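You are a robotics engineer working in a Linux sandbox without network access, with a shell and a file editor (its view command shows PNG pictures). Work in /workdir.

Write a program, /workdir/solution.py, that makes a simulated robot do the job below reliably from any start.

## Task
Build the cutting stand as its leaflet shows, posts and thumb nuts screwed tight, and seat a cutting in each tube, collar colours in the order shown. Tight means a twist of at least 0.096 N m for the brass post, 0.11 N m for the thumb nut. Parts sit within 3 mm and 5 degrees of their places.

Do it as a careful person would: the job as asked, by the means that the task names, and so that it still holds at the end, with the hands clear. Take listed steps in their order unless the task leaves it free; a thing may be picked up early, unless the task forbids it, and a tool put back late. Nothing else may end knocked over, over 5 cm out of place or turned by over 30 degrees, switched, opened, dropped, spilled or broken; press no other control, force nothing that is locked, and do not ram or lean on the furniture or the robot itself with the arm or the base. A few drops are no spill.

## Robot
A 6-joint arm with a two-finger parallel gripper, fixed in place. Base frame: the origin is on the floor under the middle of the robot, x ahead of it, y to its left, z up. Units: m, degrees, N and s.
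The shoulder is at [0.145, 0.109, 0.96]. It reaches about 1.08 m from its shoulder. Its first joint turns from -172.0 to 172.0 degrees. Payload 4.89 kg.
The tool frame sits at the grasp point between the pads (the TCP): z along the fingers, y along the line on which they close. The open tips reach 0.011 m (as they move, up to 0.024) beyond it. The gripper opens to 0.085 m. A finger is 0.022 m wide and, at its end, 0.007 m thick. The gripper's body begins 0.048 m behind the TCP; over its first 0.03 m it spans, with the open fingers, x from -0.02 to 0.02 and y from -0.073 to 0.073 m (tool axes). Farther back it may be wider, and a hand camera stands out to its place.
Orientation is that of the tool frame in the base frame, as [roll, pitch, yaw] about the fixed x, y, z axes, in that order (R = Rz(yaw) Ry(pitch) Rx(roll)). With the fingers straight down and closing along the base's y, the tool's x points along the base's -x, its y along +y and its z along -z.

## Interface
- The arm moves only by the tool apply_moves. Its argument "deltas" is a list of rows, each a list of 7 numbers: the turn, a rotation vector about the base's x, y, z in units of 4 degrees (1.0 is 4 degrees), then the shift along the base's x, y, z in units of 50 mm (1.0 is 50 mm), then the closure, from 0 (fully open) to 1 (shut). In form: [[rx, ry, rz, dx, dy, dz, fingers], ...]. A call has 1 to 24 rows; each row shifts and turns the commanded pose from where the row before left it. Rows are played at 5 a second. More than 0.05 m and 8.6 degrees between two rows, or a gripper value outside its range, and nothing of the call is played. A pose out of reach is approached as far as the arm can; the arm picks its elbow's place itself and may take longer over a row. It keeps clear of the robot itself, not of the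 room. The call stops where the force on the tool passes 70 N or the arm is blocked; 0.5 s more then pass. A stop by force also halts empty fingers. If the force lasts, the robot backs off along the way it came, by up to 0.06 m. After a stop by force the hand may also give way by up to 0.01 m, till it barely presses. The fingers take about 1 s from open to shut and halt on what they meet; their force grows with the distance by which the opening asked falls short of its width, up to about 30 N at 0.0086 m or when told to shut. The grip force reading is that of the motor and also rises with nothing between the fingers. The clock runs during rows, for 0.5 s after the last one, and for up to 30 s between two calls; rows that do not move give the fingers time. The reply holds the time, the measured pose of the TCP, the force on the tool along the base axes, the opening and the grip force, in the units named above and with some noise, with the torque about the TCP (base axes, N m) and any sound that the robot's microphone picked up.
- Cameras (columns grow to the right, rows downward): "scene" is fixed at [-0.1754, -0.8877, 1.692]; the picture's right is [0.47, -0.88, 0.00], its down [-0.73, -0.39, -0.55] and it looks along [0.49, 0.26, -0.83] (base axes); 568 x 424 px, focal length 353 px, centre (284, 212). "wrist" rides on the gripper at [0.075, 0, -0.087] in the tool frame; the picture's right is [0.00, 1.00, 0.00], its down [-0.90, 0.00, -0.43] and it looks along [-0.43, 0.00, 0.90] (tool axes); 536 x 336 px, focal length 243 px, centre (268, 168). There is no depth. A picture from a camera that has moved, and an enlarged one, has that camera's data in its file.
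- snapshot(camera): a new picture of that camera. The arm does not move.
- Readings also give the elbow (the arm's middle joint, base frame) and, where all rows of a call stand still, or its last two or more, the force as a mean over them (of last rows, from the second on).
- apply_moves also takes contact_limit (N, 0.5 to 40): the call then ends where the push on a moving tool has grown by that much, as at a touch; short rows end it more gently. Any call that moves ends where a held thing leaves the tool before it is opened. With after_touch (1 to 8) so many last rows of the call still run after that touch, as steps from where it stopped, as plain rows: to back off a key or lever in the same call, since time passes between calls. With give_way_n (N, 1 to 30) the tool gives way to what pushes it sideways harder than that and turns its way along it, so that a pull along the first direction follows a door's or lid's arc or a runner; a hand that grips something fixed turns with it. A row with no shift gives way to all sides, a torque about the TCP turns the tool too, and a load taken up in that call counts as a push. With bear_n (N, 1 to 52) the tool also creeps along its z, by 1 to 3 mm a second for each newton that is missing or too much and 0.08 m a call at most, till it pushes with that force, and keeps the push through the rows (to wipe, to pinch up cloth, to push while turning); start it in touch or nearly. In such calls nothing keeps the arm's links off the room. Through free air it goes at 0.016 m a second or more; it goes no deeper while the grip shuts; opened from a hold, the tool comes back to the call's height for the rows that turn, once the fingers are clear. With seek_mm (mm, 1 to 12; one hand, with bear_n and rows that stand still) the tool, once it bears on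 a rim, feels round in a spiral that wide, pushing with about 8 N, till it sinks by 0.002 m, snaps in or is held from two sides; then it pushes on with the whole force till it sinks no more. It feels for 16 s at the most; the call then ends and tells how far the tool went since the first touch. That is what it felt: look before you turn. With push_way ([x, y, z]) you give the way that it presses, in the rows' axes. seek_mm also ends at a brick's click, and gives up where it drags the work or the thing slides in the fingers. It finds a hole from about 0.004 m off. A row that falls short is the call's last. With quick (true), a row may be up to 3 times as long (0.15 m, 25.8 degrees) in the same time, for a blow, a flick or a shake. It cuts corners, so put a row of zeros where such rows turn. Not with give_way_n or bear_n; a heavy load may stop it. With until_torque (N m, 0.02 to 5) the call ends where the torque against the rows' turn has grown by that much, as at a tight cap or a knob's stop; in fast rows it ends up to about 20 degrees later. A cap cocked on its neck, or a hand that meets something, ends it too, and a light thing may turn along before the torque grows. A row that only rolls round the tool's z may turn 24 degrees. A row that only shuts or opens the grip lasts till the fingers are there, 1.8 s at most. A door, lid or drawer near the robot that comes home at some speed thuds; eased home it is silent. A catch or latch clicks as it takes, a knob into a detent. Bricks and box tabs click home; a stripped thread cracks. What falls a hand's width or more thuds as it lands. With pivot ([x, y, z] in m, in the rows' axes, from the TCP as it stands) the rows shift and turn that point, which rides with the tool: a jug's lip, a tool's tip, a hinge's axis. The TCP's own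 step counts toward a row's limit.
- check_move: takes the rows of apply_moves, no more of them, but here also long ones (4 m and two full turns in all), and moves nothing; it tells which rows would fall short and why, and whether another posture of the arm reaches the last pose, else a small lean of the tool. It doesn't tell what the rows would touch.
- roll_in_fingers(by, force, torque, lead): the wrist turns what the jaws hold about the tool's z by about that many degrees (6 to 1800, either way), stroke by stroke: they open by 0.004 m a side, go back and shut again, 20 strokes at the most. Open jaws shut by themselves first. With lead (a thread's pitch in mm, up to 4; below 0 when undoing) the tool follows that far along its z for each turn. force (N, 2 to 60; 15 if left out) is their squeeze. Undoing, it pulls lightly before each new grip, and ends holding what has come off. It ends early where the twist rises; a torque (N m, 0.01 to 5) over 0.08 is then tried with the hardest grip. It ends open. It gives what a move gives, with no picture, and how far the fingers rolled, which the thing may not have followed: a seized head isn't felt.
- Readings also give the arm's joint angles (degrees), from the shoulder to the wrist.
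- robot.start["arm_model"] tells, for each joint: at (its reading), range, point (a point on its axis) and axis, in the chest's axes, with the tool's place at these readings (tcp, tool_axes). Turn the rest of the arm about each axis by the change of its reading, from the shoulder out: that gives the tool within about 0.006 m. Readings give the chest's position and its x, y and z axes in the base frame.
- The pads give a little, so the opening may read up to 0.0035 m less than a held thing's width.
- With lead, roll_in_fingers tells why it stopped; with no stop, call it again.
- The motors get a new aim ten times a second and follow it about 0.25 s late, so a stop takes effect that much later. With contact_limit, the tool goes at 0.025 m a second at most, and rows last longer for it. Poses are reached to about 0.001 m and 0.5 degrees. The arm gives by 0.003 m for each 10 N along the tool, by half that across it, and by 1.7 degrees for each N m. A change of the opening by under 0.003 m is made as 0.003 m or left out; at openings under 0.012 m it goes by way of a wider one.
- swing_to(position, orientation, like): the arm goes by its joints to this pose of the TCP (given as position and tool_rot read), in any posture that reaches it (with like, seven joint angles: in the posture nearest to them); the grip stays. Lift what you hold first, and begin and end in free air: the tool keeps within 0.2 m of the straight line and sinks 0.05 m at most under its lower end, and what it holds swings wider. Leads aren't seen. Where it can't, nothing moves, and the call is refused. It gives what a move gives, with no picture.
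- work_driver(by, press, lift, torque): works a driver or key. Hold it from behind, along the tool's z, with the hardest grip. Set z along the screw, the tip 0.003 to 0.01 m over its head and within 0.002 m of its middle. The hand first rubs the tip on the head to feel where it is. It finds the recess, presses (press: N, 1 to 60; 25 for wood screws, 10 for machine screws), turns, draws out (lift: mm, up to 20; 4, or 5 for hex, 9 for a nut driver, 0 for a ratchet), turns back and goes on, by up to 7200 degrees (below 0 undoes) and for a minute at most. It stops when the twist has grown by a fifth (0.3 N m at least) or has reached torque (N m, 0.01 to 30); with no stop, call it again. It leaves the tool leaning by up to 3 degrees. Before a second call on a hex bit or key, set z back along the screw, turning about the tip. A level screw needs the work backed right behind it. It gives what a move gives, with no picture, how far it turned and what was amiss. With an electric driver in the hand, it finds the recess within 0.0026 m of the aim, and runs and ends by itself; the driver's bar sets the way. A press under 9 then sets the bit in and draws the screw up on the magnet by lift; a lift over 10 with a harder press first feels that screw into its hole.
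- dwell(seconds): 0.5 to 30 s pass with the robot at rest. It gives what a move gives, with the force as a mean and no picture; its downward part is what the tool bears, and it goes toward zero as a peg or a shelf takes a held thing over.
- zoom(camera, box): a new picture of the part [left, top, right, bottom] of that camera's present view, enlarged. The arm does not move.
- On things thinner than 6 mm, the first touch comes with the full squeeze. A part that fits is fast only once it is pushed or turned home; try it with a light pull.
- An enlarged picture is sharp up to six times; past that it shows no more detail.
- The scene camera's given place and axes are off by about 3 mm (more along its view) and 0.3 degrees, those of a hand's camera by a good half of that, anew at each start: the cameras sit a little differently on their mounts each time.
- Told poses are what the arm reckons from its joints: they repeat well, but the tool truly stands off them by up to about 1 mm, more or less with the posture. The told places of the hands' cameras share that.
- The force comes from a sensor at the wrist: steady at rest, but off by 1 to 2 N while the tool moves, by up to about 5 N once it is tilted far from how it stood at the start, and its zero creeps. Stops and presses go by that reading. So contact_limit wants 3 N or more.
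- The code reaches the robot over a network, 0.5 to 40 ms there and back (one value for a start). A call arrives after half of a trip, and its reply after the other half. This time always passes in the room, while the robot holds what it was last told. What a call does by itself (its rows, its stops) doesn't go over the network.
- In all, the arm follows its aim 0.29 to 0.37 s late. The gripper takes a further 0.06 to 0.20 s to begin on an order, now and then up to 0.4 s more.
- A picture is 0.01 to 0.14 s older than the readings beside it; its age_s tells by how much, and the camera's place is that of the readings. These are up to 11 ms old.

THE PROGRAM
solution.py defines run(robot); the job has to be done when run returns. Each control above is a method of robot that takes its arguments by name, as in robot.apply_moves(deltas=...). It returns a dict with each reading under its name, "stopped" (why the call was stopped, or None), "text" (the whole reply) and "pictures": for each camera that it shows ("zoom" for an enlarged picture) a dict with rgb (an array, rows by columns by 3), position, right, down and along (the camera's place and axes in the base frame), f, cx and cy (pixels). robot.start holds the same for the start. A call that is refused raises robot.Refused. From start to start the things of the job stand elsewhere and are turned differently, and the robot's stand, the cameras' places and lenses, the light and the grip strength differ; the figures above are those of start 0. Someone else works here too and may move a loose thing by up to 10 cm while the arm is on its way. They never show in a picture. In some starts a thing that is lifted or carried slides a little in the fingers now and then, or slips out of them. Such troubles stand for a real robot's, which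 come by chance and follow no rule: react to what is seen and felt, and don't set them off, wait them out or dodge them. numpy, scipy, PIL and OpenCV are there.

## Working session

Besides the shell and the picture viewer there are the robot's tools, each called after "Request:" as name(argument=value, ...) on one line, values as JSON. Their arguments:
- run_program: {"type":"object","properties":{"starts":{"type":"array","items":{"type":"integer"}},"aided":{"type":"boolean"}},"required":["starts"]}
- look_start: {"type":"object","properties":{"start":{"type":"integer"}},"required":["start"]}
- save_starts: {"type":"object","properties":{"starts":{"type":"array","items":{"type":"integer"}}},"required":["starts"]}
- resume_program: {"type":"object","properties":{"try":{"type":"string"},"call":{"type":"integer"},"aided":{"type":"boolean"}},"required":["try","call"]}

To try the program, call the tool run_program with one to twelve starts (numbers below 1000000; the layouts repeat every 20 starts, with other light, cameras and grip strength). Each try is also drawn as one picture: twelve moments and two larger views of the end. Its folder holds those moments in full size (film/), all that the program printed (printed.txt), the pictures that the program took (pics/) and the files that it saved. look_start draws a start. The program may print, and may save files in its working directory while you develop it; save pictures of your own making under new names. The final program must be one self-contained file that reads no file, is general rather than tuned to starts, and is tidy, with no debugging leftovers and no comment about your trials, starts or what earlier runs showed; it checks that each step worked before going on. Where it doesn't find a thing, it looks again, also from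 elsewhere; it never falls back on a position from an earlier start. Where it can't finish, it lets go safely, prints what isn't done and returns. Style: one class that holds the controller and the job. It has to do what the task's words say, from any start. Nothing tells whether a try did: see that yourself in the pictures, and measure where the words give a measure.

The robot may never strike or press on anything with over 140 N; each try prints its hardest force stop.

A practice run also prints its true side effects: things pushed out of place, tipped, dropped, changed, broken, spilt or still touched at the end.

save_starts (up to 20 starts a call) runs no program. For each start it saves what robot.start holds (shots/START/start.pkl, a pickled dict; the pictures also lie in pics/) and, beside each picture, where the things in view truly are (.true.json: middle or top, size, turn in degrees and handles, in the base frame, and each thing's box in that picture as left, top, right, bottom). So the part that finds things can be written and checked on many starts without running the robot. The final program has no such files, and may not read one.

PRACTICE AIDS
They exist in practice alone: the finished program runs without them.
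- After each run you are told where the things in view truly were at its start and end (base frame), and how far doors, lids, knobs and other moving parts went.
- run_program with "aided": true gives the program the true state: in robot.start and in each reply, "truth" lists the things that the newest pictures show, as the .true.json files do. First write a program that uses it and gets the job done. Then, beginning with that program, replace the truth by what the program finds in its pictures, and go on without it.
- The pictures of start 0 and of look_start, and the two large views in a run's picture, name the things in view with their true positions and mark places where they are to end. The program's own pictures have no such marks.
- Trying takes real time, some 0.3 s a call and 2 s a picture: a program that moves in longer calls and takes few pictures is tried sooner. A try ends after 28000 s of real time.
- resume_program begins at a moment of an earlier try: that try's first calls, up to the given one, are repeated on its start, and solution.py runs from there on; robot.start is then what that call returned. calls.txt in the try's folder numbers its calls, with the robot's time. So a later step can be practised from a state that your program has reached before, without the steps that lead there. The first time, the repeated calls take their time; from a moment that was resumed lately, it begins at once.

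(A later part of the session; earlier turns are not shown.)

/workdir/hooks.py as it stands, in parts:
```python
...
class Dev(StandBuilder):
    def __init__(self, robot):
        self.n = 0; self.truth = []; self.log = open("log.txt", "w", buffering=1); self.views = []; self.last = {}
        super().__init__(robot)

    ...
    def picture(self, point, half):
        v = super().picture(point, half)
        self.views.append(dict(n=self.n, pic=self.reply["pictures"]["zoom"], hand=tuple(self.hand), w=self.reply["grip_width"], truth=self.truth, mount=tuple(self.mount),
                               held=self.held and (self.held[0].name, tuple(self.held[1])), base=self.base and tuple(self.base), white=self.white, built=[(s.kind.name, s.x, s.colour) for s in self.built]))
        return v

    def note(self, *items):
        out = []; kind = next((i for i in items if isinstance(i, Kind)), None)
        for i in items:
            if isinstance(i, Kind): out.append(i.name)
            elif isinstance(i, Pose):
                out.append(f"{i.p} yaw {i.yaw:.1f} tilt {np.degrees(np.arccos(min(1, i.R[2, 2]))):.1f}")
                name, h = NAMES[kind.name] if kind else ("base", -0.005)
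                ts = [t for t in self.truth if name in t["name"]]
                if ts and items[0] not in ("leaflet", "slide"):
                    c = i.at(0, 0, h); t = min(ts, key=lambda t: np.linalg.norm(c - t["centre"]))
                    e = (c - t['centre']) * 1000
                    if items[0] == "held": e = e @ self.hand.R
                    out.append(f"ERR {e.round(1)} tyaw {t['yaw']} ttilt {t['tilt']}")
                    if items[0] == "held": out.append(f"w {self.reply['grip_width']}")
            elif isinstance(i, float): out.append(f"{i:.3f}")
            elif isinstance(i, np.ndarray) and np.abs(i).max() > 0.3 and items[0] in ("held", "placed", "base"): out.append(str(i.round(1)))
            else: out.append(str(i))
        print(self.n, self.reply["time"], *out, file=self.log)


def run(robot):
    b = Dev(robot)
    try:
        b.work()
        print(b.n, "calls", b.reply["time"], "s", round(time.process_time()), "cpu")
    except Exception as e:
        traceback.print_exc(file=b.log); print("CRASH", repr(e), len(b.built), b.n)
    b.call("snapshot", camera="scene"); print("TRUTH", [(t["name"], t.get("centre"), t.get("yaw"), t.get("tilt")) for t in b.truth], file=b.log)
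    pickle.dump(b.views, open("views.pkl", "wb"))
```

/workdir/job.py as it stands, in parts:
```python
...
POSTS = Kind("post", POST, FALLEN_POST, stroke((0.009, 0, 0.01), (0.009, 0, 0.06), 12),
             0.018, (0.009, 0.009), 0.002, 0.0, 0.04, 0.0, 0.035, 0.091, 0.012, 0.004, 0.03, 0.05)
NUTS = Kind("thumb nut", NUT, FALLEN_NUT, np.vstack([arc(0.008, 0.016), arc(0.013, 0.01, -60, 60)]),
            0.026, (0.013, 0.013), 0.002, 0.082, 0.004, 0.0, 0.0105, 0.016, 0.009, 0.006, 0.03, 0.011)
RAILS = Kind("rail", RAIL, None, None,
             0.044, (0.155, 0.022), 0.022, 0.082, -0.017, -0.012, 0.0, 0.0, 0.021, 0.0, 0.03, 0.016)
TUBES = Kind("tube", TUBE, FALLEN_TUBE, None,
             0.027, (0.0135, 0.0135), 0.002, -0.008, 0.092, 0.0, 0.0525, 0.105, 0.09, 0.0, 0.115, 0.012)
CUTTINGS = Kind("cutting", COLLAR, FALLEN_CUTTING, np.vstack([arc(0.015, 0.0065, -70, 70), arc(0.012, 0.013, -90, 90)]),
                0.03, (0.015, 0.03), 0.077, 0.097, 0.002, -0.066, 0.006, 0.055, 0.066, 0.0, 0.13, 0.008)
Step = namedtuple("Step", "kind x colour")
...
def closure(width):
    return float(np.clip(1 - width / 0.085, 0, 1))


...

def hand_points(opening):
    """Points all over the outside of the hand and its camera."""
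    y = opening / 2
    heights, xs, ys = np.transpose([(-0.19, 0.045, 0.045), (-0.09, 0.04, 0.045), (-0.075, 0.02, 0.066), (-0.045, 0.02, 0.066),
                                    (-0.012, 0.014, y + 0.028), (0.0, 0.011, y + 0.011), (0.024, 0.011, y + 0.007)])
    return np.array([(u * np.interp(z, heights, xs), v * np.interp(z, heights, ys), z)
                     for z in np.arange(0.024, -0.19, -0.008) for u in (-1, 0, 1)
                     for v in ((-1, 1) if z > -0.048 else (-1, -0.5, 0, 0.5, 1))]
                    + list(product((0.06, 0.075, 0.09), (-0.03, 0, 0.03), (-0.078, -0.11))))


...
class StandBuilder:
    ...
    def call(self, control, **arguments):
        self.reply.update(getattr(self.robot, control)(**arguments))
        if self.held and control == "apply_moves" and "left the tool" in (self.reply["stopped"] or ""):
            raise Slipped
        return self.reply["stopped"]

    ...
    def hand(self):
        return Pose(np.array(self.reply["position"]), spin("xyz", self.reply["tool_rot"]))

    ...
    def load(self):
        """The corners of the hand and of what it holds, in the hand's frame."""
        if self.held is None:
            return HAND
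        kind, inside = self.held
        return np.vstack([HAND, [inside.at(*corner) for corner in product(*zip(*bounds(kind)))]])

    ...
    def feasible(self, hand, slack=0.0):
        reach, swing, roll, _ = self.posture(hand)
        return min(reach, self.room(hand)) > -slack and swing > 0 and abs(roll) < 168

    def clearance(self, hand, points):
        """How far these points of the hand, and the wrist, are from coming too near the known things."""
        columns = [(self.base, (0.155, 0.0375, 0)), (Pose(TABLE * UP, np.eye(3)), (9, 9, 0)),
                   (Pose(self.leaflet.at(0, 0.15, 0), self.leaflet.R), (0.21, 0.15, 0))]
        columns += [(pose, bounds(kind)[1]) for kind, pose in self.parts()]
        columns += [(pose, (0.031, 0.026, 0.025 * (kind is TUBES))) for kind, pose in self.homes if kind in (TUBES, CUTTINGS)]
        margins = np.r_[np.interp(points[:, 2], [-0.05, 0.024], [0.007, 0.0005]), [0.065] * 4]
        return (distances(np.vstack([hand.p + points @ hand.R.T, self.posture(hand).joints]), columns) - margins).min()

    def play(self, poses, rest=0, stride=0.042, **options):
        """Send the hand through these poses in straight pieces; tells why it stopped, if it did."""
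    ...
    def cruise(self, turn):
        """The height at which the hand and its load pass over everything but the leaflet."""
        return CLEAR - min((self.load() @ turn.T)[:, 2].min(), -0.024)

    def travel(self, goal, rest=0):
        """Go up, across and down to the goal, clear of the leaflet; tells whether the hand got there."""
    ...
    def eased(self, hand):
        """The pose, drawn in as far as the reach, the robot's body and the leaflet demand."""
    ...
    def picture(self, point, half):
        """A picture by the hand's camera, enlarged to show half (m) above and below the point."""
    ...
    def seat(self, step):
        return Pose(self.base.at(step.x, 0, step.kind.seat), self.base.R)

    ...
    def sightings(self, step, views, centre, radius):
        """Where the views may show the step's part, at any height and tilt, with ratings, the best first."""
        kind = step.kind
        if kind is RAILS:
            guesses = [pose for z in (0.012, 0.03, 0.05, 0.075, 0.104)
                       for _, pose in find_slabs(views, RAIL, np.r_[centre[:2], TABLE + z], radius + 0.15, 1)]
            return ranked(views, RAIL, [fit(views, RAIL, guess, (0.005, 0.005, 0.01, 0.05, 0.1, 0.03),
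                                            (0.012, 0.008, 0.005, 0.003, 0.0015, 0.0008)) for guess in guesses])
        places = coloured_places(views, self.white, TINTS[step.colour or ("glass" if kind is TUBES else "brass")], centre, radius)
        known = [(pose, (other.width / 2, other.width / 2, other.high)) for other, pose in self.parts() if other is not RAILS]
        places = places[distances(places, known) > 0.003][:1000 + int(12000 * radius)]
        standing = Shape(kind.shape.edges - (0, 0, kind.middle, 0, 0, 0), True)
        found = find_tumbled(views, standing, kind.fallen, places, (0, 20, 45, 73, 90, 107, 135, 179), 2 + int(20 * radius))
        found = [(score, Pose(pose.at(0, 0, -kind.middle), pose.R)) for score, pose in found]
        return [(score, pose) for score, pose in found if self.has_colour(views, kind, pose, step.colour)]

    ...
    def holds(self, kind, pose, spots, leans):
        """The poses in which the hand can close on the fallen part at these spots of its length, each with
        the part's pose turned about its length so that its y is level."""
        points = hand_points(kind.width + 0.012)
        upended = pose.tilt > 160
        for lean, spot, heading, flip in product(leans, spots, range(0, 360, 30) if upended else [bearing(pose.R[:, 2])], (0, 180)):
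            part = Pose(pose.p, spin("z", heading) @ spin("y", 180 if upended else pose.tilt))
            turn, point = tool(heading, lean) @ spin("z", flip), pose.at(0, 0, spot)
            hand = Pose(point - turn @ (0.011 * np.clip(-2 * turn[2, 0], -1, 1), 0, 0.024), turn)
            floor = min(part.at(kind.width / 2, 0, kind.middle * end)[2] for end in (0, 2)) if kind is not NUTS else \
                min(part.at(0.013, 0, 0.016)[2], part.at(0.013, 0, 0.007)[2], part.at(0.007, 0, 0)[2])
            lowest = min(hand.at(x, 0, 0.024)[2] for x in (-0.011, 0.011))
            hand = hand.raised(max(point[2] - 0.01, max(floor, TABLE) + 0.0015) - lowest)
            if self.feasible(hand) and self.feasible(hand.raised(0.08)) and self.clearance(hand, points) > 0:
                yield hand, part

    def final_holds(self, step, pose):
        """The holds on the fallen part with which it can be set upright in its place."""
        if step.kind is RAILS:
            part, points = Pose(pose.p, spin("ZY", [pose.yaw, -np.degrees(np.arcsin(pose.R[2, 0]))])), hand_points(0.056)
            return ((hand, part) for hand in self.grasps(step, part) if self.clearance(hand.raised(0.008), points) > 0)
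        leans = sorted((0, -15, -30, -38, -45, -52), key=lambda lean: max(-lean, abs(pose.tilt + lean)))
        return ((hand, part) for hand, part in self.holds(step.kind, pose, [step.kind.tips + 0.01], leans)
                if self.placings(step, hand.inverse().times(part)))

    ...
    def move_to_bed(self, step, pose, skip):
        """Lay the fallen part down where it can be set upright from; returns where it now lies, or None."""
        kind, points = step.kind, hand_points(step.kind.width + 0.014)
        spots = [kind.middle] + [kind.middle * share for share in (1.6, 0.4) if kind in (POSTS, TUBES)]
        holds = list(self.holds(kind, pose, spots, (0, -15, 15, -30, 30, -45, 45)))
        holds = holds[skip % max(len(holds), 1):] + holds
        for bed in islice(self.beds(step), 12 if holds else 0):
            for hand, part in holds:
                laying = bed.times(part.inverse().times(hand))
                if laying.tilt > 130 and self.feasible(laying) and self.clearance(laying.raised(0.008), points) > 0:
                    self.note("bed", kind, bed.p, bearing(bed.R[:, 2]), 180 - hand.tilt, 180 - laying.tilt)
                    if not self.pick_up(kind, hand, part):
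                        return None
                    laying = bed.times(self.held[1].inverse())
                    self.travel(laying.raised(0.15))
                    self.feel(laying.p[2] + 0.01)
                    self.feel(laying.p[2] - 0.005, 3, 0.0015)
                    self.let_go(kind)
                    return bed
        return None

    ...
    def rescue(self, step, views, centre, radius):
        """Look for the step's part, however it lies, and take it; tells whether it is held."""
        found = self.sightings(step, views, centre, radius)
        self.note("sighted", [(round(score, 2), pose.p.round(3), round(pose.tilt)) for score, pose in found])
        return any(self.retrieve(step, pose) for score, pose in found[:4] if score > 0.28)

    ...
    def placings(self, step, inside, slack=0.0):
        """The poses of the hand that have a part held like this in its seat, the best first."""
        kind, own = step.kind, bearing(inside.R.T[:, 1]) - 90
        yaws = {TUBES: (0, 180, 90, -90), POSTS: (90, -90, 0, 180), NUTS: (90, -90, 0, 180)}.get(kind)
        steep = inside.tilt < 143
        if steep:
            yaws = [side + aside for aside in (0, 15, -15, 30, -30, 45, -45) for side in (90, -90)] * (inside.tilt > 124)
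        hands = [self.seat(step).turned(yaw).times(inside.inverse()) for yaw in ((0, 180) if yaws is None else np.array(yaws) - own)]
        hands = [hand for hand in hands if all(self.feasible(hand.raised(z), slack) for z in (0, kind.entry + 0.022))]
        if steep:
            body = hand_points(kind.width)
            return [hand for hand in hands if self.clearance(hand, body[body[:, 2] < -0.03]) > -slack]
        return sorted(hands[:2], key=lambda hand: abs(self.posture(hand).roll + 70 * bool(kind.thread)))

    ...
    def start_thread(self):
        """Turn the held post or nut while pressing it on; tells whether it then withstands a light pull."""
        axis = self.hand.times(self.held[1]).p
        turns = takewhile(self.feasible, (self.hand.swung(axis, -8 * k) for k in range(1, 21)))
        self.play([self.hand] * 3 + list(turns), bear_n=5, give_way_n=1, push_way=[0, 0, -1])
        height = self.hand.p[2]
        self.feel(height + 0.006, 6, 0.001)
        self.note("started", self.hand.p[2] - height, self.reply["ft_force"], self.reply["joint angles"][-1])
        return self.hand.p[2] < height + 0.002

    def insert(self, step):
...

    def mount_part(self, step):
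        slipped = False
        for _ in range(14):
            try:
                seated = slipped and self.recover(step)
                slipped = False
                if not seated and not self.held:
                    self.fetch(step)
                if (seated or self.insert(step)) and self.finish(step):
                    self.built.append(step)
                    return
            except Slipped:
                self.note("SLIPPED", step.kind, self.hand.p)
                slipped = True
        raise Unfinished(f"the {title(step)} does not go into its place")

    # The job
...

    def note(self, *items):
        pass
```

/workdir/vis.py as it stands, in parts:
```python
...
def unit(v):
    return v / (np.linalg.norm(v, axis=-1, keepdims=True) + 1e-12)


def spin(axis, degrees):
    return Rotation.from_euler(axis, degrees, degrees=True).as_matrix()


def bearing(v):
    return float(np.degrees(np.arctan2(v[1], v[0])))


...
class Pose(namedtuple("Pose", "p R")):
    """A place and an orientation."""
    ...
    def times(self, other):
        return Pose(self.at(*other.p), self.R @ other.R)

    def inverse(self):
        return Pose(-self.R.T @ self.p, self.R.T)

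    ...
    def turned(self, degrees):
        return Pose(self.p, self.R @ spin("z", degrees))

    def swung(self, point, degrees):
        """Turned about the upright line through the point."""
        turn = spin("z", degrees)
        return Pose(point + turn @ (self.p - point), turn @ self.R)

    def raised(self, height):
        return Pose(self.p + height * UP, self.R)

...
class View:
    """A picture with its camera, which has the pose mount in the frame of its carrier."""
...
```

```bash
cd /workdir && python3 - <<'E'
s=open('job.py').read()
def rep(a,b,n=1):
    global s
    assert s.count(a)==n,(a,s.count(a))
    s=s.replace(a,b)
rep('''        yaws = {TUBES: (0, 180, 90, -90), POSTS: (90, -90, 0, 180), NUTS: (90, -90, 0, 180)}.get(kind)
        steep = inside.tilt < 143
''','''        yaws = {RAILS: (0, 180), TUBES: (0, 180, 90, -90), CUTTINGS: (90, -90)}.get(kind, (90, -90, 0, 180))
        steep = inside.tilt < 143 and kind is not RAILS
''')
rep('''turned(yaw).times(inside.inverse()) for yaw in ((0, 180) if yaws is None else np.array(yaws) - own)]''','''turned(yaw - own).times(inside.inverse()) for yaw in yaws]''')
rep('''        axis = self.hand.times(self.held[1]).p
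        turns = takewhile(self.feasible, (self.hand.swung(axis, -8 * k) for k in range(1, 21)))
        self.play([self.hand] * 3 + list(turns), bear_n=5, give_way_n=1, push_way=[0, 0, -1])
''','''        start, body = self.hand, hand_points(0.03)[36:]
        turns = [start.swung(start.times(self.held[1]).p, -8 * k) for k in range(1, 21)]
        turns = list(takewhile(lambda hand: self.feasible(hand) and (hand.tilt > 143 or self.clearance(hand, body) > 0), turns))
        self.play([start] * 3 + turns, bear_n=5, give_way_n=1, push_way=[0, 0, -1])
''')
rep('''        return self.hand.p[2] < height + 0.002
''','''        if self.hand.p[2] < height + 0.002:
            return True
        self.play([hand.raised(0.004) for hand in turns[::-1] + [start]])
        return False
''')
rep("start, body = self.hand, hand_points(0.03)[36:]","start, body = self.hand, BODY")
rep("start, body = self.hand, BODY","start = self.hand")
rep("self.clearance(hand, body) > 0), turns))","self.clearance(hand) > 0), turns))")
rep('''            body = hand_points(kind.width)
            return [hand for hand in hands if self.clearance(hand, body[body[:, 2] < -0.03]) > -slack]
''','''            return [hand for hand in hands if self.clearance(hand) > -slack]
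''')
rep('''    def clearance(self, hand, points):
        """How far these points of the hand, and the wrist, are from coming too near the known things."""
''','''    def clearance(self, hand, opening=None):
        """How far hand and wrist are from coming too near the known things; the fingers count if their opening is given."""
        points = hand_points(opening or 0.03)
        points = points if opening else points[points[:, 2] < -0.03]
''')
rep("def hand_points(opening):","@lru_cache\ndef hand_points(opening):")
rep('''        points = hand_points(kind.width + 0.012)
        upended''','''        upended''')
rep("self.clearance(hand, points) > 0:","self.clearance(hand, kind.width + 0.012) > 0:")
rep('''            part, points = Pose(pose.p, spin("ZY", [pose.yaw, -np.degrees(np.arcsin(pose.R[2, 0]))])), hand_points(0.056)
''','''            part = Pose(pose.p, spin("ZY", [pose.yaw, -np.degrees(np.arcsin(pose.R[2, 0]))]))
''')
rep("self.clearance(hand.raised(0.008), points) > 0)","self.clearance(hand.raised(0.008), 0.056) > 0)")
rep("kind, points = step.kind, hand_points(step.kind.width + 0.014)","kind = step.kind")
rep("self.clearance(laying.raised(0.008), points) > 0:","self.clearance(laying.raised(0.008), kind.width + 0.014) > 0:")
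open('job.py','w').write(s)

s=open('hooks.py').read()
s=s.replace('''out.append(f"{i.p} yaw {i.yaw:.1f} tilt {np.degrees(np.arccos(min(1, i.R[2, 2]))):.1f}")''','''out.append(f"{i.p} yaw {i.yaw:.1f} tilt {i.tilt:.1f}" + (f" way {bearing(i.R[:, 2]):.0f}" if i.tilt > 14 else ""))''')
s=s.replace('''    def note(self, *items):''','''    def mount_part(self, step):
        self.save()
        super().mount_part(step)

    def recover(self, step):
        self.save(step)
        return super().recover(step)

    def save(self, step=None):
        P = lambda p: p and tuple(p); S = lambda s: (s.kind.name, s.x, s.colour)
        self.states[self.n] = dict(base=P(self.base), leaflet=P(self.leaflet), mount=P(self.mount), source=P(self.source), white=self.white, middle=self.middle, row=self.row, root=self.root, lens=self.lens, fingers=self.fingers,
            steps=[S(s) for s in self.steps], built=[S(s) for s in self.built], homes=[(k.name, P(p)) for k, p in self.homes], waiting=[(k.name, P(p)) for k, p in self.waiting], surveys=self.surveys,
            stock={k: [P(p) for p in v] for k, v in self.stock.items()}, held=self.held and (self.held[0].name, P(self.held[1])), slipped=step and S(step), survey=[v.n for v in self.survey_views], reply={k: v for k, v in self.reply.items() if k not in ("pictures", "truth")})
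        print(self.n, "STATE", len(self.built), "slipped" if step else "", file=self.log)

    def note(self, *items):''')
s=s.replace("self.last = {}","self.states = {}")
s=s.replace('''        v = super().picture(point, half)
''','''        v = super().picture(point, half); v.n = self.n
''')
a=s.index("def run(robot):")
s=s[:a]+'''KINDS = {k.name: k for k in (POSTS, NUTS, RAILS, TUBES, CUTTINGS)}


def restore(cls, robot, folder, n):
    st = pickle.load(open(f"/workdir/runs/{folder}/states.pkl", "rb"))[n]
    E = {e["n"]: e for e in pickle.load(open(f"/workdir/runs/{folder}/views.pkl", "rb"))}
    b = cls.__new__(cls); P = lambda p: p and Pose(*p); S = lambda s: Step(KINDS[s[0]], *s[1:])
    b.n = n; b.truth = []; b.log = open("log.txt", "w", buffering=1) if robot else sys.stdout; b.states = {}; b.robot = robot; b.reply = dict(st["reply"]); b.misses = 0
    for k in ("base", "leaflet", "mount", "source"): setattr(b, k, P(st[k]))
    for k in ("white", "middle", "row", "root", "lens", "fingers", "surveys"): setattr(b, k, st[k])
    b.steps, b.built = [S(s) for s in st["steps"]], [S(s) for s in st["built"]]
    b.homes, b.waiting = ([(KINDS[k], P(p)) for k, p in st[key]] for key in ("homes", "waiting"))
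    b.stock = {k: [P(p) for p in v] for k, v in st["stock"].items()}; b.held = st["held"] and (KINDS[st["held"][0]], P(st["held"][1]))
    b.views = [E[k] for k in st["survey"]]; b.survey_views = [View(e["pic"], Pose(*e["hand"]), b.mount, e["w"]) for e in b.views]
    for v, e in zip(b.survey_views, b.views): v.n = e["n"]
    b.slipped = st["slipped"] and S(st["slipped"])
    return b


def go(b, job=None):
    try:
        (job or b.work)()
        print(b.n, "calls", b.reply["time"], "s", round(time.process_time()), "cpu")
    except Exception as e:
        traceback.print_exc(file=b.log); print("CRASH", repr(e), len(b.built), b.n)
    b.call("snapshot", camera="scene"); print("TRUTH", [(t["name"], t.get("centre"), t.get("yaw"), t.get("tilt")) for t in b.truth], file=b.log)
    pickle.dump(b.views, open("views.pkl", "wb")); pickle.dump(b.states, open("states.pkl", "wb"))


def run(robot):
    go(Dev(robot))
'''
open('hooks.py','w').write(s)
E
cat > x2.py <<'E'


class Clumsy(Dev):
    """Dev only: lets parts go on the way, to exercise the rescue."""
    plan = {}
    def insert(self, step):
        i = self.steps.index(step)
        f = self.plan.pop(i, None)
        if f == "off":
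            kind, inside = self.held
            a = self.rng.uniform(0, 6.28)
            self.base = Pose(self.base.p + 0.0021 * np.array([np.cos(a), np.sin(a), 0]), self.base.R)
            self.check_stand, keep = (lambda: None), self.base
            try:
                return super().insert(step)
            finally:
                del self.check_stand
                if self.base is keep: self.base = Pose(self.base.p - 0.0021 * np.array([np.cos(a), np.sin(a), 0]), self.base.R)
        if f is not None:
            way = (self.seat(step).p - self.hand.p) * [1, 1, 0]
            self.travel(self.eased(Pose(np.r_[(self.hand.p + f * way - 0.05 * unit(way))[:2], self.cruise(self.hand.R)], self.hand.R)))
            held, self.held, shut = self.held, None, self.fingers
            self.fingers = closure(step.kind.width + 0.012)
            self.play([self.eased(Pose(self.hand.p + 0.08 * unit(way), self.hand.R))], 5, stride=0.03); self.fingers = shut; self.play([], 10)
            self.held = held
            self.note("DROPPED", step.kind, f, self.hand.p)
            raise Slipped
        return super().insert(step)


def run(robot):
    b = Clumsy(robot)
    b.rng = rng = np.random.default_rng(int(abs(robot.start["position"][0]) * 1e4) + SEED)
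    b.plan = {int(rng.choice(group)): float(rng.uniform(0.3, 0.95)) for group in GROUPS}
    for i in range(10, 15):
        b.plan.setdefault(i, "off")
    go(b)
E
(cat vis.py job.py hooks.py x2.py; echo 'SEED, GROUPS = 0, [(0, 1), (5, 6, 7, 8, 9), (11, 12, 13, 14)]') > solution.py && python3 -c "import solution"
```

```text
(no output)
```

Request:
run_program(starts=[83,88,96], aided=true)

```text
start 83: the program ran to its end; ended at 1016 s after 388 calls; force stops 0; side effects: none; picture: runs/024_start83/film.png
truly, at the start (base frame, m): stand base middle [0.332, -0.605, 0.767], turned 102.0 degrees; tube rail middle [0.018, -0.873, 0.788], turned -45.0 degrees; glass tube middle [0.356, -0.335, 0.826], turned -132.0 degrees; pothos cutting middle [0.569, -0.377, 0.844], turned -42.0 degrees; glass tube middle [0.403, -0.376, 0.826], turned -132.0 degrees; inch plant cutting middle [0.431, -0.252, 0.843], turned -42.0 degrees; glass tube middle [0.449, -0.418, 0.826], turned -132.0 degrees; mint cutting middle [0.615, -0.418, 0.839], turned -42.0 degrees; glass tube middle [0.495, -0.459, 0.826], turned -132.0 degrees; coleus cutting middle [0.477, -0.294, 0.842], turned -42.0 degrees; glass tube middle [0.541, -0.501, 0.826], turned -132.0 degrees; pilea cutting middle [0.524, -0.334, 0.84], turned -42.0 degrees; brass post middle [0.085, -0.75, 0.819], turned -135.0 degrees; brass post middle [0.148, -0.813, 0.819], turned -135.0 degrees; thumb nut middle [0.013, -0.758, 0.782], turned -135.0 degrees; thumb nut middle [0.076, -0.822, 0.782], turned -135.0 degrees
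truly, at the end (base frame, m): stand base middle [0.333, -0.605, 0.767], turned 102.0 degrees; tube rail middle [0.018, -0.873, 0.788], turned -45.0 degrees; pothos cutting middle [0.569, -0.377, 0.844], turned -42.0 degrees; inch plant cutting middle [0.431, -0.252, 0.843], turned -42.0 degrees; glass tube middle [0.449, -0.418, 0.826], turned -132.0 degrees; mint cutting middle [0.615, -0.418, 0.839], turned -42.0 degrees; coleus cutting middle [0.477, -0.294, 0.842], turned -42.0 degrees; pilea cutting middle [0.524, -0.334, 0.84], turned -42.0 degrees; brass post middle [0.224, -0.638, 0.795], turned -158.0 degrees; thumb nut middle [0.013, -0.758, 0.782], turned -135.0 degrees; thumb nut middle [0.076, -0.822, 0.782], turned -135.0 degrees; rail tray middle [0.06, -0.831, 0.766], turned -135.0 degrees
Not finished: the post at +141 mm could not be picked up. Not done: post at +141 mm, rail at +0 mm, thumb nut at -141 mm, thumb nut at +141 mm, tube at -100 mm, tube at -50 mm, tube at +0 mm, tube at +50 mm, tube at +100 mm, yellow cutting at -100 mm, white cutting at -50 mm, red cutting at +0 mm, blue cutting at +50 mm, orange cutting at +100 mm.
387 calls 1016.1 s 432 cpu

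start 88: the program ran to its end; ended at 977 s after 358 calls; force stops 0; side effects: none; picture: runs/024_start88/film.png
truly, at the start (base frame, m): stand base middle [0.352, -0.699, 0.767], turned -171.0 degrees; tube rail middle [0.053, -0.909, 0.788], turned -45.0 degrees; glass tube middle [0.395, -0.363, 0.826], turned -136.0 degrees; pothos cutting middle [0.603, -0.42, 0.844], turned -46.0 degrees; glass tube middle [0.438, -0.407, 0.826], turned -136.0 degrees; inch plant cutting middle [0.475, -0.286, 0.843], turned -46.0 degrees; glass tube middle [0.48, -0.452, 0.826], turned -136.0 degrees; mint cutting middle [0.646, -0.465, 0.839], turned -46.0 degrees; glass tube middle [0.523, -0.497, 0.826], turned -136.0 degrees; coleus cutting middle [0.518, -0.331, 0.842], turned -46.0 degrees; glass tube middle [0.566, -0.542, 0.826], turned -136.0 degrees; pilea cutting middle [0.562, -0.374, 0.84], turned -46.0 degrees; brass post middle [0.12, -0.785, 0.819], turned -135.0 degrees; brass post middle [0.184, -0.849, 0.819], turned -135.0 degrees; thumb nut middle [0.048, -0.793, 0.782], turned -135.0 degrees; thumb nut middle [0.112, -0.857, 0.782], turned -135.0 degrees
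truly, at the end (base frame, m): stand base middle [0.352, -0.699, 0.767], turned -171.0 degrees; tube rail middle [0.053, -0.909, 0.788], turned -45.0 degrees; glass tube middle [0.395, -0.363, 0.826], turned -136.0 degrees; pothos cutting middle [0.603, -0.42, 0.844], turned -46.0 degrees; glass tube middle [0.438, -0.407, 0.826], turned -136.0 degrees; inch plant cutting middle [0.475, -0.286, 0.843], turned -46.0 degrees; glass tube middle [0.48, -0.452, 0.826], turned -136.0 degrees; mint cutting middle [0.646, -0.465, 0.839], turned -46.0 degrees; glass tube middle [0.523, -0.497, 0.826], turned -136.0 degrees; coleus cutting middle [0.518, -0.331, 0.842], turned -46.0 degrees; glass tube middle [0.566, -0.542, 0.826], turned -136.0 degrees; pilea cutting middle [0.562, -0.374, 0.84], turned -46.0 degrees; brass post middle [0.491, -0.676, 0.818], turned -129.0 degrees; brass post middle [0.2, -0.778, 0.795], turned -159.0 degrees; thumb nut middle [0.048, -0.793, 0.782], turned -135.0 degrees; thumb nut middle [0.112, -0.857, 0.782], turned -135.0 degrees
Not finished: the post at +141 mm could not be picked up. Not done: post at +141 mm, rail at +0 mm, thumb nut at -141 mm, thumb nut at +141 mm, tube at -100 mm, tube at -50 mm, tube at +0 mm, tube at +50 mm, tube at +100 mm, yellow cutting at -100 mm, white cutting at -50 mm, red cutting at +0 mm, blue cutting at +50 mm, orange cutting at +100 mm.
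357 calls 976.9 s 397 cpu

start 96: the program ran to its end; ended at 1796 s after 614 calls; force stops 0; side effects: calculator point was pressed out of turn; picture: runs/024_start96/film.png
truly, at the start (base frame, m): stand base middle [0.426, -0.545, 0.767], turned -133.0 degrees; tube rail middle [0.124, -0.767, 0.788], turned -45.0 degrees; glass tube middle [0.467, -0.248, 0.826], turned -135.0 degrees; pothos cutting middle [0.677, -0.301, 0.844], turned -45.0 degrees; glass tube middle [0.511, -0.292, 0.826], turned -135.0 degrees; inch plant cutting middle [0.546, -0.17, 0.843], turned -45.0 degrees; glass tube middle [0.555, -0.336, 0.826], turned -135.0 degrees; mint cutting middle [0.721, -0.345, 0.839], turned -45.0 degrees; glass tube middle [0.599, -0.38, 0.826], turned -135.0 degrees; coleus cutting middle [0.59, -0.214, 0.842], turned -45.0 degrees; glass tube middle [0.643, -0.424, 0.826], turned -135.0 degrees; pilea cutting middle [0.635, -0.256, 0.84], turned -45.0 degrees; brass post middle [0.191, -0.643, 0.819], turned -135.0 degrees; brass post middle [0.255, -0.707, 0.819], turned -135.0 degrees; thumb nut middle [0.119, -0.652, 0.782], turned -135.0 degrees; thumb nut middle [0.182, -0.716, 0.782], turned -135.0 degrees
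truly, at the end (base frame, m): stand base middle [0.425, -0.543, 0.767], turned -133.0 degrees; tube rail middle [0.426, -0.542, 0.848], turned -133.0 degrees; glass tube middle [0.494, -0.47, 0.816], turned 123.0 degrees; pothos cutting middle [0.677, -0.301, 0.844], turned -45.0 degrees; glass tube middle [0.46, -0.507, 0.816], turned 125.0 degrees; inch plant cutting middle [0.546, -0.17, 0.843], turned -45.0 degrees; glass tube middle [0.426, -0.543, 0.816], turned 126.0 degrees; mint cutting middle [0.721, -0.345, 0.839], turned -45.0 degrees; glass tube middle [0.474, -0.585, 0.764], turned 129.0 degrees; coleus cutting middle [0.59, -0.214, 0.842], turned -45.0 degrees; glass tube middle [0.392, -0.579, 0.817], turned 127.0 degrees; pilea cutting middle [0.635, -0.256, 0.84], turned -45.0 degrees; brass post middle [0.329, -0.646, 0.818], turned -120.0 degrees; brass post middle [0.521, -0.439, 0.818], turned -102.0 degrees; thumb nut middle [0.521, -0.439, 0.862], turned -98.0 degrees; thumb nut middle [0.329, -0.646, 0.862], turned -102.0 degrees
Not finished: the tube at +100 mm could not be picked up. Not done: tube at +100 mm, yellow cutting at -100 mm, white cutting at -50 mm, red cutting at +0 mm, blue cutting at +50 mm, orange cutting at +100 mm.
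613 calls 1796.1 s 366 cpu
```

```bash
cd /workdir && cat > lg.sh <<'E'
#!/bin/bash
# usage: lg.sh folder [from-pattern] [max lines] [width]
sed -n "/${2:-DROPPED}/,\$p" runs/$1/log.txt | grep -v -E "TRUTH|stock|rolled|twist" | sed -E 's/array\(//g; s/\]\)/]/g; s/np.float64//g; s/  +/ /g; s/^([0-9]+) [0-9]+\.[0-9] /\1 /' | cut -c1-${4:-200} | head -${3:-40}
E
chmod +x lg.sh; ./lg.sh 024_start83 DROPPED 22 260; echo; ./lg.sh 024_start88 DROPPED 14 260; echo; ./lg.sh 024_start96 DROPPED 26 260; echo; ./lg.sh 024_start96 "DROPPED tube" 50 260
```

```text
74 DROPPED post 0.609 [ 0.2542 -0.5749 0.9991]
74 SLIPPED post [ 0.2542 -0.5749 0.9991]
74 STATE 1 slipped
76 lost post 0.000
76 SLIPPED post [ 0.2542 -0.5749 0.9991]
76 STATE 1 slipped
84 sighted [(0.4, [ 0.082, -0.78 , 0.813], 136)]
92 examined post
114 sighted [(0.53, [ 0.251, -1.03 , 0.762], 95), (0.51, [ 0.247, -1.021, 0.768], 106), (0.49, [ 0.243, -1.011, 0.801], 103), (0.44, [ 0.236, -1.002, 0.798], 102), (0.38, [-0.097, -0.766, 0.753], 73), (0.33, [ 0.141, -0.982, 0.777], 89)]
118 examined post 0.501 [ 0.2998 -1.0861 0.764 ] yaw -45.8 tilt 95.2 way 133 ERR [ -94.4 -310.2 -58.1] tyaw -38.0 ttilt 0
122 examined post 0.482 [ 0.3001 -1.0871 0.7631] yaw -45.7 tilt 95.3 way 134 ERR [ -94.1 -311.3 -59.2] tyaw -38.0 ttilt 0
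126 examined post 0.490 [ 0.2997 -1.0867 0.7634] yaw -45.9 tilt 94.8 way 133 ERR [ -94.4 -310.7 -58.4] tyaw -38.0 ttilt 0
130 examined post 0.482 [ 0.3 -1.0874 0.763 ] yaw -45.7 tilt 95.4 way 134 ERR [ -94.2 -311.6 -59.3] tyaw -38.0 ttilt 0
134 examined post 0.516 [ 0.3 -1.0886 0.7629] yaw -46.9 tilt 95.0 way 131 ERR [ -92.8 -311.4 -59.1] tyaw -38.0 ttilt 0
138 examined post 0.471 [ 0.3003 -1.0869 0.7639] yaw -45.6 tilt 96.1 way 134 ERR [ -94. -311.3 -58.9] tyaw -38.0 ttilt 0
142 examined post 0.489 [ 0.3005 -1.0866 0.7649] yaw -45.3 tilt 97.1 way 134 ERR [ -94. -311.3 -58.7] tyaw -38.0 ttilt 0
146 examined post 0.502 [ 0.3042 -1.0935 0.7605] yaw 133.0 tilt 89.4 way 131 ERR [ -88.6 -316.2 -57.1] tyaw -38.0 ttilt 0
150 examined post 0.492 [ 0.3003 -1.0883 0.7618] yaw -45.8 tilt 94.9 way 133 ERR [ -93.8 -312.3 -60.1] tyaw -38.0 ttilt 0
154 examined post 0.484 [ 0.2996 -1.0865 0.7638] yaw -45.7 tilt 95.8 way 134 ERR [ -94.6 -310.8 -58.8] tyaw -38.0 ttilt 0
158 examined post 0.496 [ 0.3042 -1.0937 0.7606] yaw 133.0 tilt 89.4 way 131 ERR [ -88.7 -316.4 -57. ] tyaw -38.0 ttilt 0
162 examined post 0.478 [ 0.2992 -1.0857 0.7643] yaw -45.8 tilt 95.3 way 133 ERR [ -94.9 -309.8 -57.9] tyaw -38.0 ttilt 0
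166 examined post 0.482 [ 0.3004 -1.0879 0.7635] yaw -45.6 tilt 96.4 way 134 ERR [ -93.9 -312.2 -59.7] tyaw -38.0 ttilt 0

75 DROPPED post 0.864 [ 0.2146 -0.7093 0.9985]
75 SLIPPED post [ 0.2146 -0.7093 0.9985]
75 STATE 1 slipped
77 lost post 0.000
77 SLIPPED post [ 0.2146 -0.7093 0.9985]
77 STATE 1 slipped
79 stand 0.947 [ 0.3514 -0.6992 0.772 ] yaw -170.7 tilt 0.0 ERR [-0.6 -0.2 -0. ] tyaw -171.0 ttilt 0
83 placed post 0.000 [ 0.2124 -0.7243 0.772 ] yaw -170.7 tilt 0.0 ERR [12.4 53.7 22.5] tyaw -159.0 ttilt 0 [ 0.4 -2.4 0. ]
87 placed post 0.000 [ 0.2118 -0.7225 0.772 ] yaw -170.7 tilt 0.0 ERR [11.8 55.5 22.5] tyaw -159.0 ttilt 0 [-0.1 -0.6 0. ]
92 placed post 0.000 [ 0.2123 -0.7212 0.772 ] yaw -170.7 tilt 0.0 ERR [12.3 56.8 22.5] tyaw -159.0 ttilt 0 [0.3 0.6 0. ]
100 sighted [(0.73, [ 0.199, -0.778, 0.749], 0), (0.39, [-0.019, -0.779, 0.811], 132), (0.39, [-0.039, -0.807, 0.764], 75)]
108 examined post
116 examined post
124 examined post

52 DROPPED post 0.786 [ 0.4764 -0.4694 0.9993]
52 SLIPPED post [ 0.4764 -0.4694 0.9993]
52 STATE 0 slipped
54 lost post 0.000
54 SLIPPED post [ 0.4764 -0.4694 0.9993]
54 STATE 0 slipped
62 sighted [(0.55, [ 0.257, -0.703, 0.782], 96), (0.52, [ 0.639, -0.284, 0.855], 86), (0.5, [ 0.275, -0.685, 0.776], 48), (0.47, [ 0.729, -0.284, 0.807], 45)]
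70 examined post
78 examined post
87 examined post
95 examined post
109 close post 0.861 [ 0.2547 -0.7072 0.7747] yaw 0.0 tilt 0.0 ERR [-0.3 -0.2 1.2] tyaw -135.0 ttilt 0
111 over post 0.762 [ 0.2546 -0.7072 0.7747] yaw 0.0 tilt 0.0 ERR [-0.4 -0.2 1.2] tyaw -135.0 ttilt 0
118 grip post 0.018 30.400 [-0.6, 0.4, 0.7]
120 held post 0.748 0.751 [ 0.8 0.1 -1.2] 0.000 - [ 0.2547 -0.7068 0.8044] yaw 0.0 tilt 0.0 ERR [ 0.3 -0.3 -0.9] tyaw -135.0 ttilt 0 w 0.0177
122 stand 0.960 [ 0.4262 -0.5447 0.7727] yaw -132.7 tilt 0.0 ERR [0.2 0.3 0.7] tyaw -133.0 ttilt 0
123 held post 0.859 0.855 [0.1 0.1 0.8] -0.000 - [ 0.4311 -0.5481 0.9352] yaw 32.1 tilt 0.5 ERR [ 0.2 -0.7 -0.7] tyaw -103.0 ttilt 1 w 0.0177
125 held post 0.856 0.855 [0. 0. 0.9] 0.000 - [ 0.5228 -0.4413 0.8068] yaw 32.1 tilt 0.2 ERR [ 0. -0.2 -0.3] tyaw -103.0 ttilt 1 w 0.0177
128 lowered post 0 [-0. 0.0001 0.0041] [-0.7, -0.3, -1.8] True
130 started 0.000 [-0.6, 0.5, -1.7] 146.800
140 placed post 0.870 [ 0.5218 -0.4407 0.7727] yaw -132.7 tilt 0.0 ERR [-0.2 0.3 0.2] tyaw -102.0 ttilt 0 [-0.4 0.4 0. ]
140 STATE 1 
150 sighted [(0.61, [ 0.385, -0.473, 0.759], 89), (0.55, [ 0.356, -0.924, 0.762], 106), (0.54, [ 0.36 , -0.933, 0.756], 80), (0.46, [ 0.34 , -0.91 , 0.758], 70), (0.45, [ 0.41 , -0.992, 0.754], 72), (0.4, [ 0.304, -0.486, 0.788], 137), (0.35, [ 0.428, -1.01 , 
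158 examined post 0.788 [ 0.3862 -0.474 0.7601] yaw 14.4 tilt 90.5 way -166 ERR [0. 0.1 0.8] tyaw 104.0 ttilt 90
158 final hold post 45.000
164 grip post 0.018 29.700 [-1.2, -1.6, -1.1]

366 DROPPED tube 0.807 [ 0.4101 -0.5622 1.051 ]
366 SLIPPED tube [ 0.4101 -0.5622 1.051 ]
366 STATE 8 slipped
368 lost tube 0.000
368 SLIPPED tube [ 0.4101 -0.5622 1.051 ]
368 STATE 8 slipped
370 stand 0.817 [ 0.4256 -0.5427 0.7727] yaw -133.3 tilt 0.0 ERR [0.6 0.3 0.7] tyaw -133.0 ttilt 0
374 placed tube 0.039 [ 0.3927 -0.5801 0.7647] yaw -133.2 tilt 0.0 ERR [-33.3 -37.1 1.2] tyaw 126.0 ttilt 0 [ 0.7 -0.4 0. ]
378 placed tube 0.209 [ 0.3917 -0.5794 0.7647] yaw -133.2 tilt 0.0 ERR [-34.3 -36.4 1.2] tyaw 126.0 ttilt 0 [-0.3 0.3 0. ]
382 placed tube -0.040 [ 0.39 -0.5785 0.7647] yaw -133.2 tilt 0.0 ERR [-36. -35.5 1.2] tyaw 126.0 ttilt 0 [-2. 1.2 0. ]
387 placed tube 0.142 [ 0.3913 -0.579 0.7647] yaw -133.2 tilt 0.0 ERR [-34.7 -36. 1.2] tyaw 126.0 ttilt 0 [-0.7 0.7 0. ]
395 sighted [(0.55, [ 0.642, -0.425, 0.799], 5), (0.54, [ 0.642, -0.424, 0.799], 4), (0.49, [ 0.377, -0.811, 0.802], 104), (0.48, [ 0.378, -0.811, 0.801], 105), (0.46, [ 0.376, -0.804, 0.813], 104), (0.4, [ 0.474, -0.759, 0.781], 76), (0.33, [ 0.516, -0.554, 0
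403 examined tube 0.676 [ 0.6427 -0.4237 0.7739] yaw 0.0 tilt 0.0 ERR [-0.3 0.3 0.4] tyaw -135.0 ttilt 0
405 close tube 0.775 [ 0.6428 -0.4236 0.7739] yaw 0.0 tilt 0.0 ERR [-0.2 0.4 0.4] tyaw -135.0 ttilt 0
407 over tube 0.753 [ 0.6427 -0.4236 0.7739] yaw 0.0 tilt 0.0 ERR [-0.3 0.4 0.4] tyaw -135.0 ttilt 0
415 grip tube 0.026 29.200 [-1.0, 0.3, 0.6]
417 held tube 0.851 0.851 [0.0021 0.2748 0.0727] -0.000 - [ 0.6429 -0.4231 0.8886] yaw 0.0 tilt 0.4 ERR [-0.4 -0.3 -0.1] tyaw -135.0 ttilt 1 w 0.0265
419 stand 0.835 [ 0.4255 -0.5426 0.7727] yaw -133.3 tilt 0.0 ERR [0.5 0.4 0.7] tyaw -133.0 ttilt 0
420 held tube 0.772 0.770 [-0.2 0. 0.4] 0.000 - [ 0.4212 -0.5386 0.9351] yaw -7.3 tilt 0.2 ERR [-0.7 -0.1 0.4] tyaw -142.0 ttilt 0 w 0.0265
422 held tube 0.791 0.791 [-0.2 0. 0.4] -0.000 - [ 0.3928 -0.5796 0.8768] yaw -97.4 tilt 0.1 ERR [ 0.1 -0.5 0.7] tyaw 128.0 ttilt 0 w 0.0265
425 lowered tube 0 [-0. 0.0001 -0.0009] [-1.0, 0.8, 1.2] True
428 placed tube 0.588 [ 0.3923 -0.5792 0.7647] yaw -133.2 tilt 0.0 ERR [ 0.3 -0.2 0.2] tyaw 127.0 ttilt 0 [0.3 0.5 0. ]
428 STATE 9 
430 close tube
442 close tube
444 close tube 0.546 [ 0.4991 -0.1801 0.7747] yaw 0.0 tilt 0.0 ERR [ 5.1 289.9 11.2] tyaw 123.0 ttilt 0
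446 over tube 0.075 [ 0.506 -0.1767 0.7747] yaw 0.0 tilt 0.0 ERR [ 12. 293.3 11.2] tyaw 123.0 ttilt 0
446 close tube
446 sighted [(0.62, [ 0.083, -1.108, 0.749], 74), (0.59, [ 0.082, -1.091, 0.767], 74), (0.54, [ 0.065, -1.07 , 0.799], 139), (0.46, [ 0.138, -0.991, 0.813], 107), (0.46, [ 0.359, -1.1 , 0.769], 102), (0.42, [ 0.546, -0.673, 0.767], 74), (0.41, [ 0.594, -0.59 ,
453 examined tube 0.392 [ 0.1464 -1.0364 0.7593] yaw 45.1 tilt 91.3 way -135 ERR [-282.6 -494.6 -58.9] tyaw 127.0 ttilt 0
459 examined tube 0.358 [ 0.0763 -1.1098 0.7513] yaw 45.6 tilt 83.9 way 46 ERR [-279.6 -493.1 -60.2] tyaw 127.0 ttilt 0
465 examined tube 0.294 [ 0.074 -1.1092 0.7427] yaw 46.9 tilt 72.1 way 45 ERR [-282.5 -495. -58.2] tyaw 127.0 ttilt 0
471 examined tube 0.391 [ 0.1376 -1.0252 0.7793] yaw 54.7 tilt 105.0 way -125 ERR [-283.2 -488. -51.3] tyaw 127.0 ttilt 0
485 close tube
487 close tube 0.431 [ 0.452 -0.2303 0.7747] yaw 0.0 tilt 0.0 ERR [-42. 239.7 11.2] tyaw 123.0 ttilt 0
489 over tube 0.453 [ 0.4457 -0.2364 0.7747] yaw 0.0 tilt 0.0 ERR [-48.3 233.6 11.2] tyaw 123.0 ttilt 0
496 grip tube 0.000 22.400 [-1.2, 0.4, 1.0]
497 missed tube [ 0.4456 -0.2368 0.8906] [-0.9, 0.4, 1.1] [-0.04, -0.09, 0.03]
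498 sighted [(0.62, [ 0.084, -1.124, 0.735], 67), (0.49, [ 0.128, -1.053, 0.763], 45), (0.48, [ 0.072, -0.997, 0.84 ], 135), (0.43, [ 0.072, -1.024, 0.822], 140), (0.43, [ 0.072, -0.981, 0.85 ], 134), (0.4, [ 0.477, -0.739, 0.797], 73), (0.39, [ 0.075, -0.963,
505 examined tube 0.294 [ 0.0743 -1.1088 0.742 ] yaw 46.9 tilt 72.1 way 45 ERR [-282.2 -494.6 -58.8] tyaw 127.0 ttilt 0
511 examined tube 0.379 [ 0.1393 -1.027 0.7775] yaw 54.8 tilt 104.3 way -126 ERR [-282.3 -489.3 -52.5] tyaw 127.0 ttilt 0
517 examined tube 0.476 [ 0.0485 -0.9563 0.76 ] yaw -44.6 tilt 84.7 way -44 ERR [-306. -413.7 -52.2] tyaw 127.0 ttilt 0
519 ends tube [(0.919481289532683), (1.04131038346211)]
519 final hold tube 45.000
 ! 524 apply_moves {'heard': 'click'} [0.0439, -0.9517, 0.7912] [-1.6, 1.6, 1.4] 0.0394
524 missed tube [ 0.0439 -0.9517 0.7912] [-1.6, 1.6, 1.4] [-0.2, -0.29, 0.1]
532 examined tube 0.336 [ 0.1006 -1.0128 0.7565] yaw 135.0 tilt 89.7 way 135 ERR [-328.5 -396.7 -60.3] tyaw 127.0 ttilt 0
538 examined tube 0.374 [ 0.0764 -1.1099 0.7515] yaw 45.8 tilt 84.0 way 47 ERR [-279.7 -492.9 -60. ] tyaw 127.0 ttilt 0
548 sighted [(0.41, [ 0.449, -0.713, 0.835], 71), (0.4, [ 0.59 , -0.588, 0.774], 99), (0.39, [ 0.623, -0.639, 0.866], 90), (0.39, [ 0.559, -0.69 , 0.791], 86), (0.34, [ 0.299, -1.169, 0.766], 77), (0.34, [ 0.553, -0.769, 0.738], 44), (0.34, [ 0.604, -0.73 , 0.
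556 examined tube 0.401 [ 0.5288 -0.6653 0.7594] yaw 45.0 tilt 91.1 way -135 ERR [ 17.7 -117.4 -5.5] tyaw 129.0 ttilt 90
```

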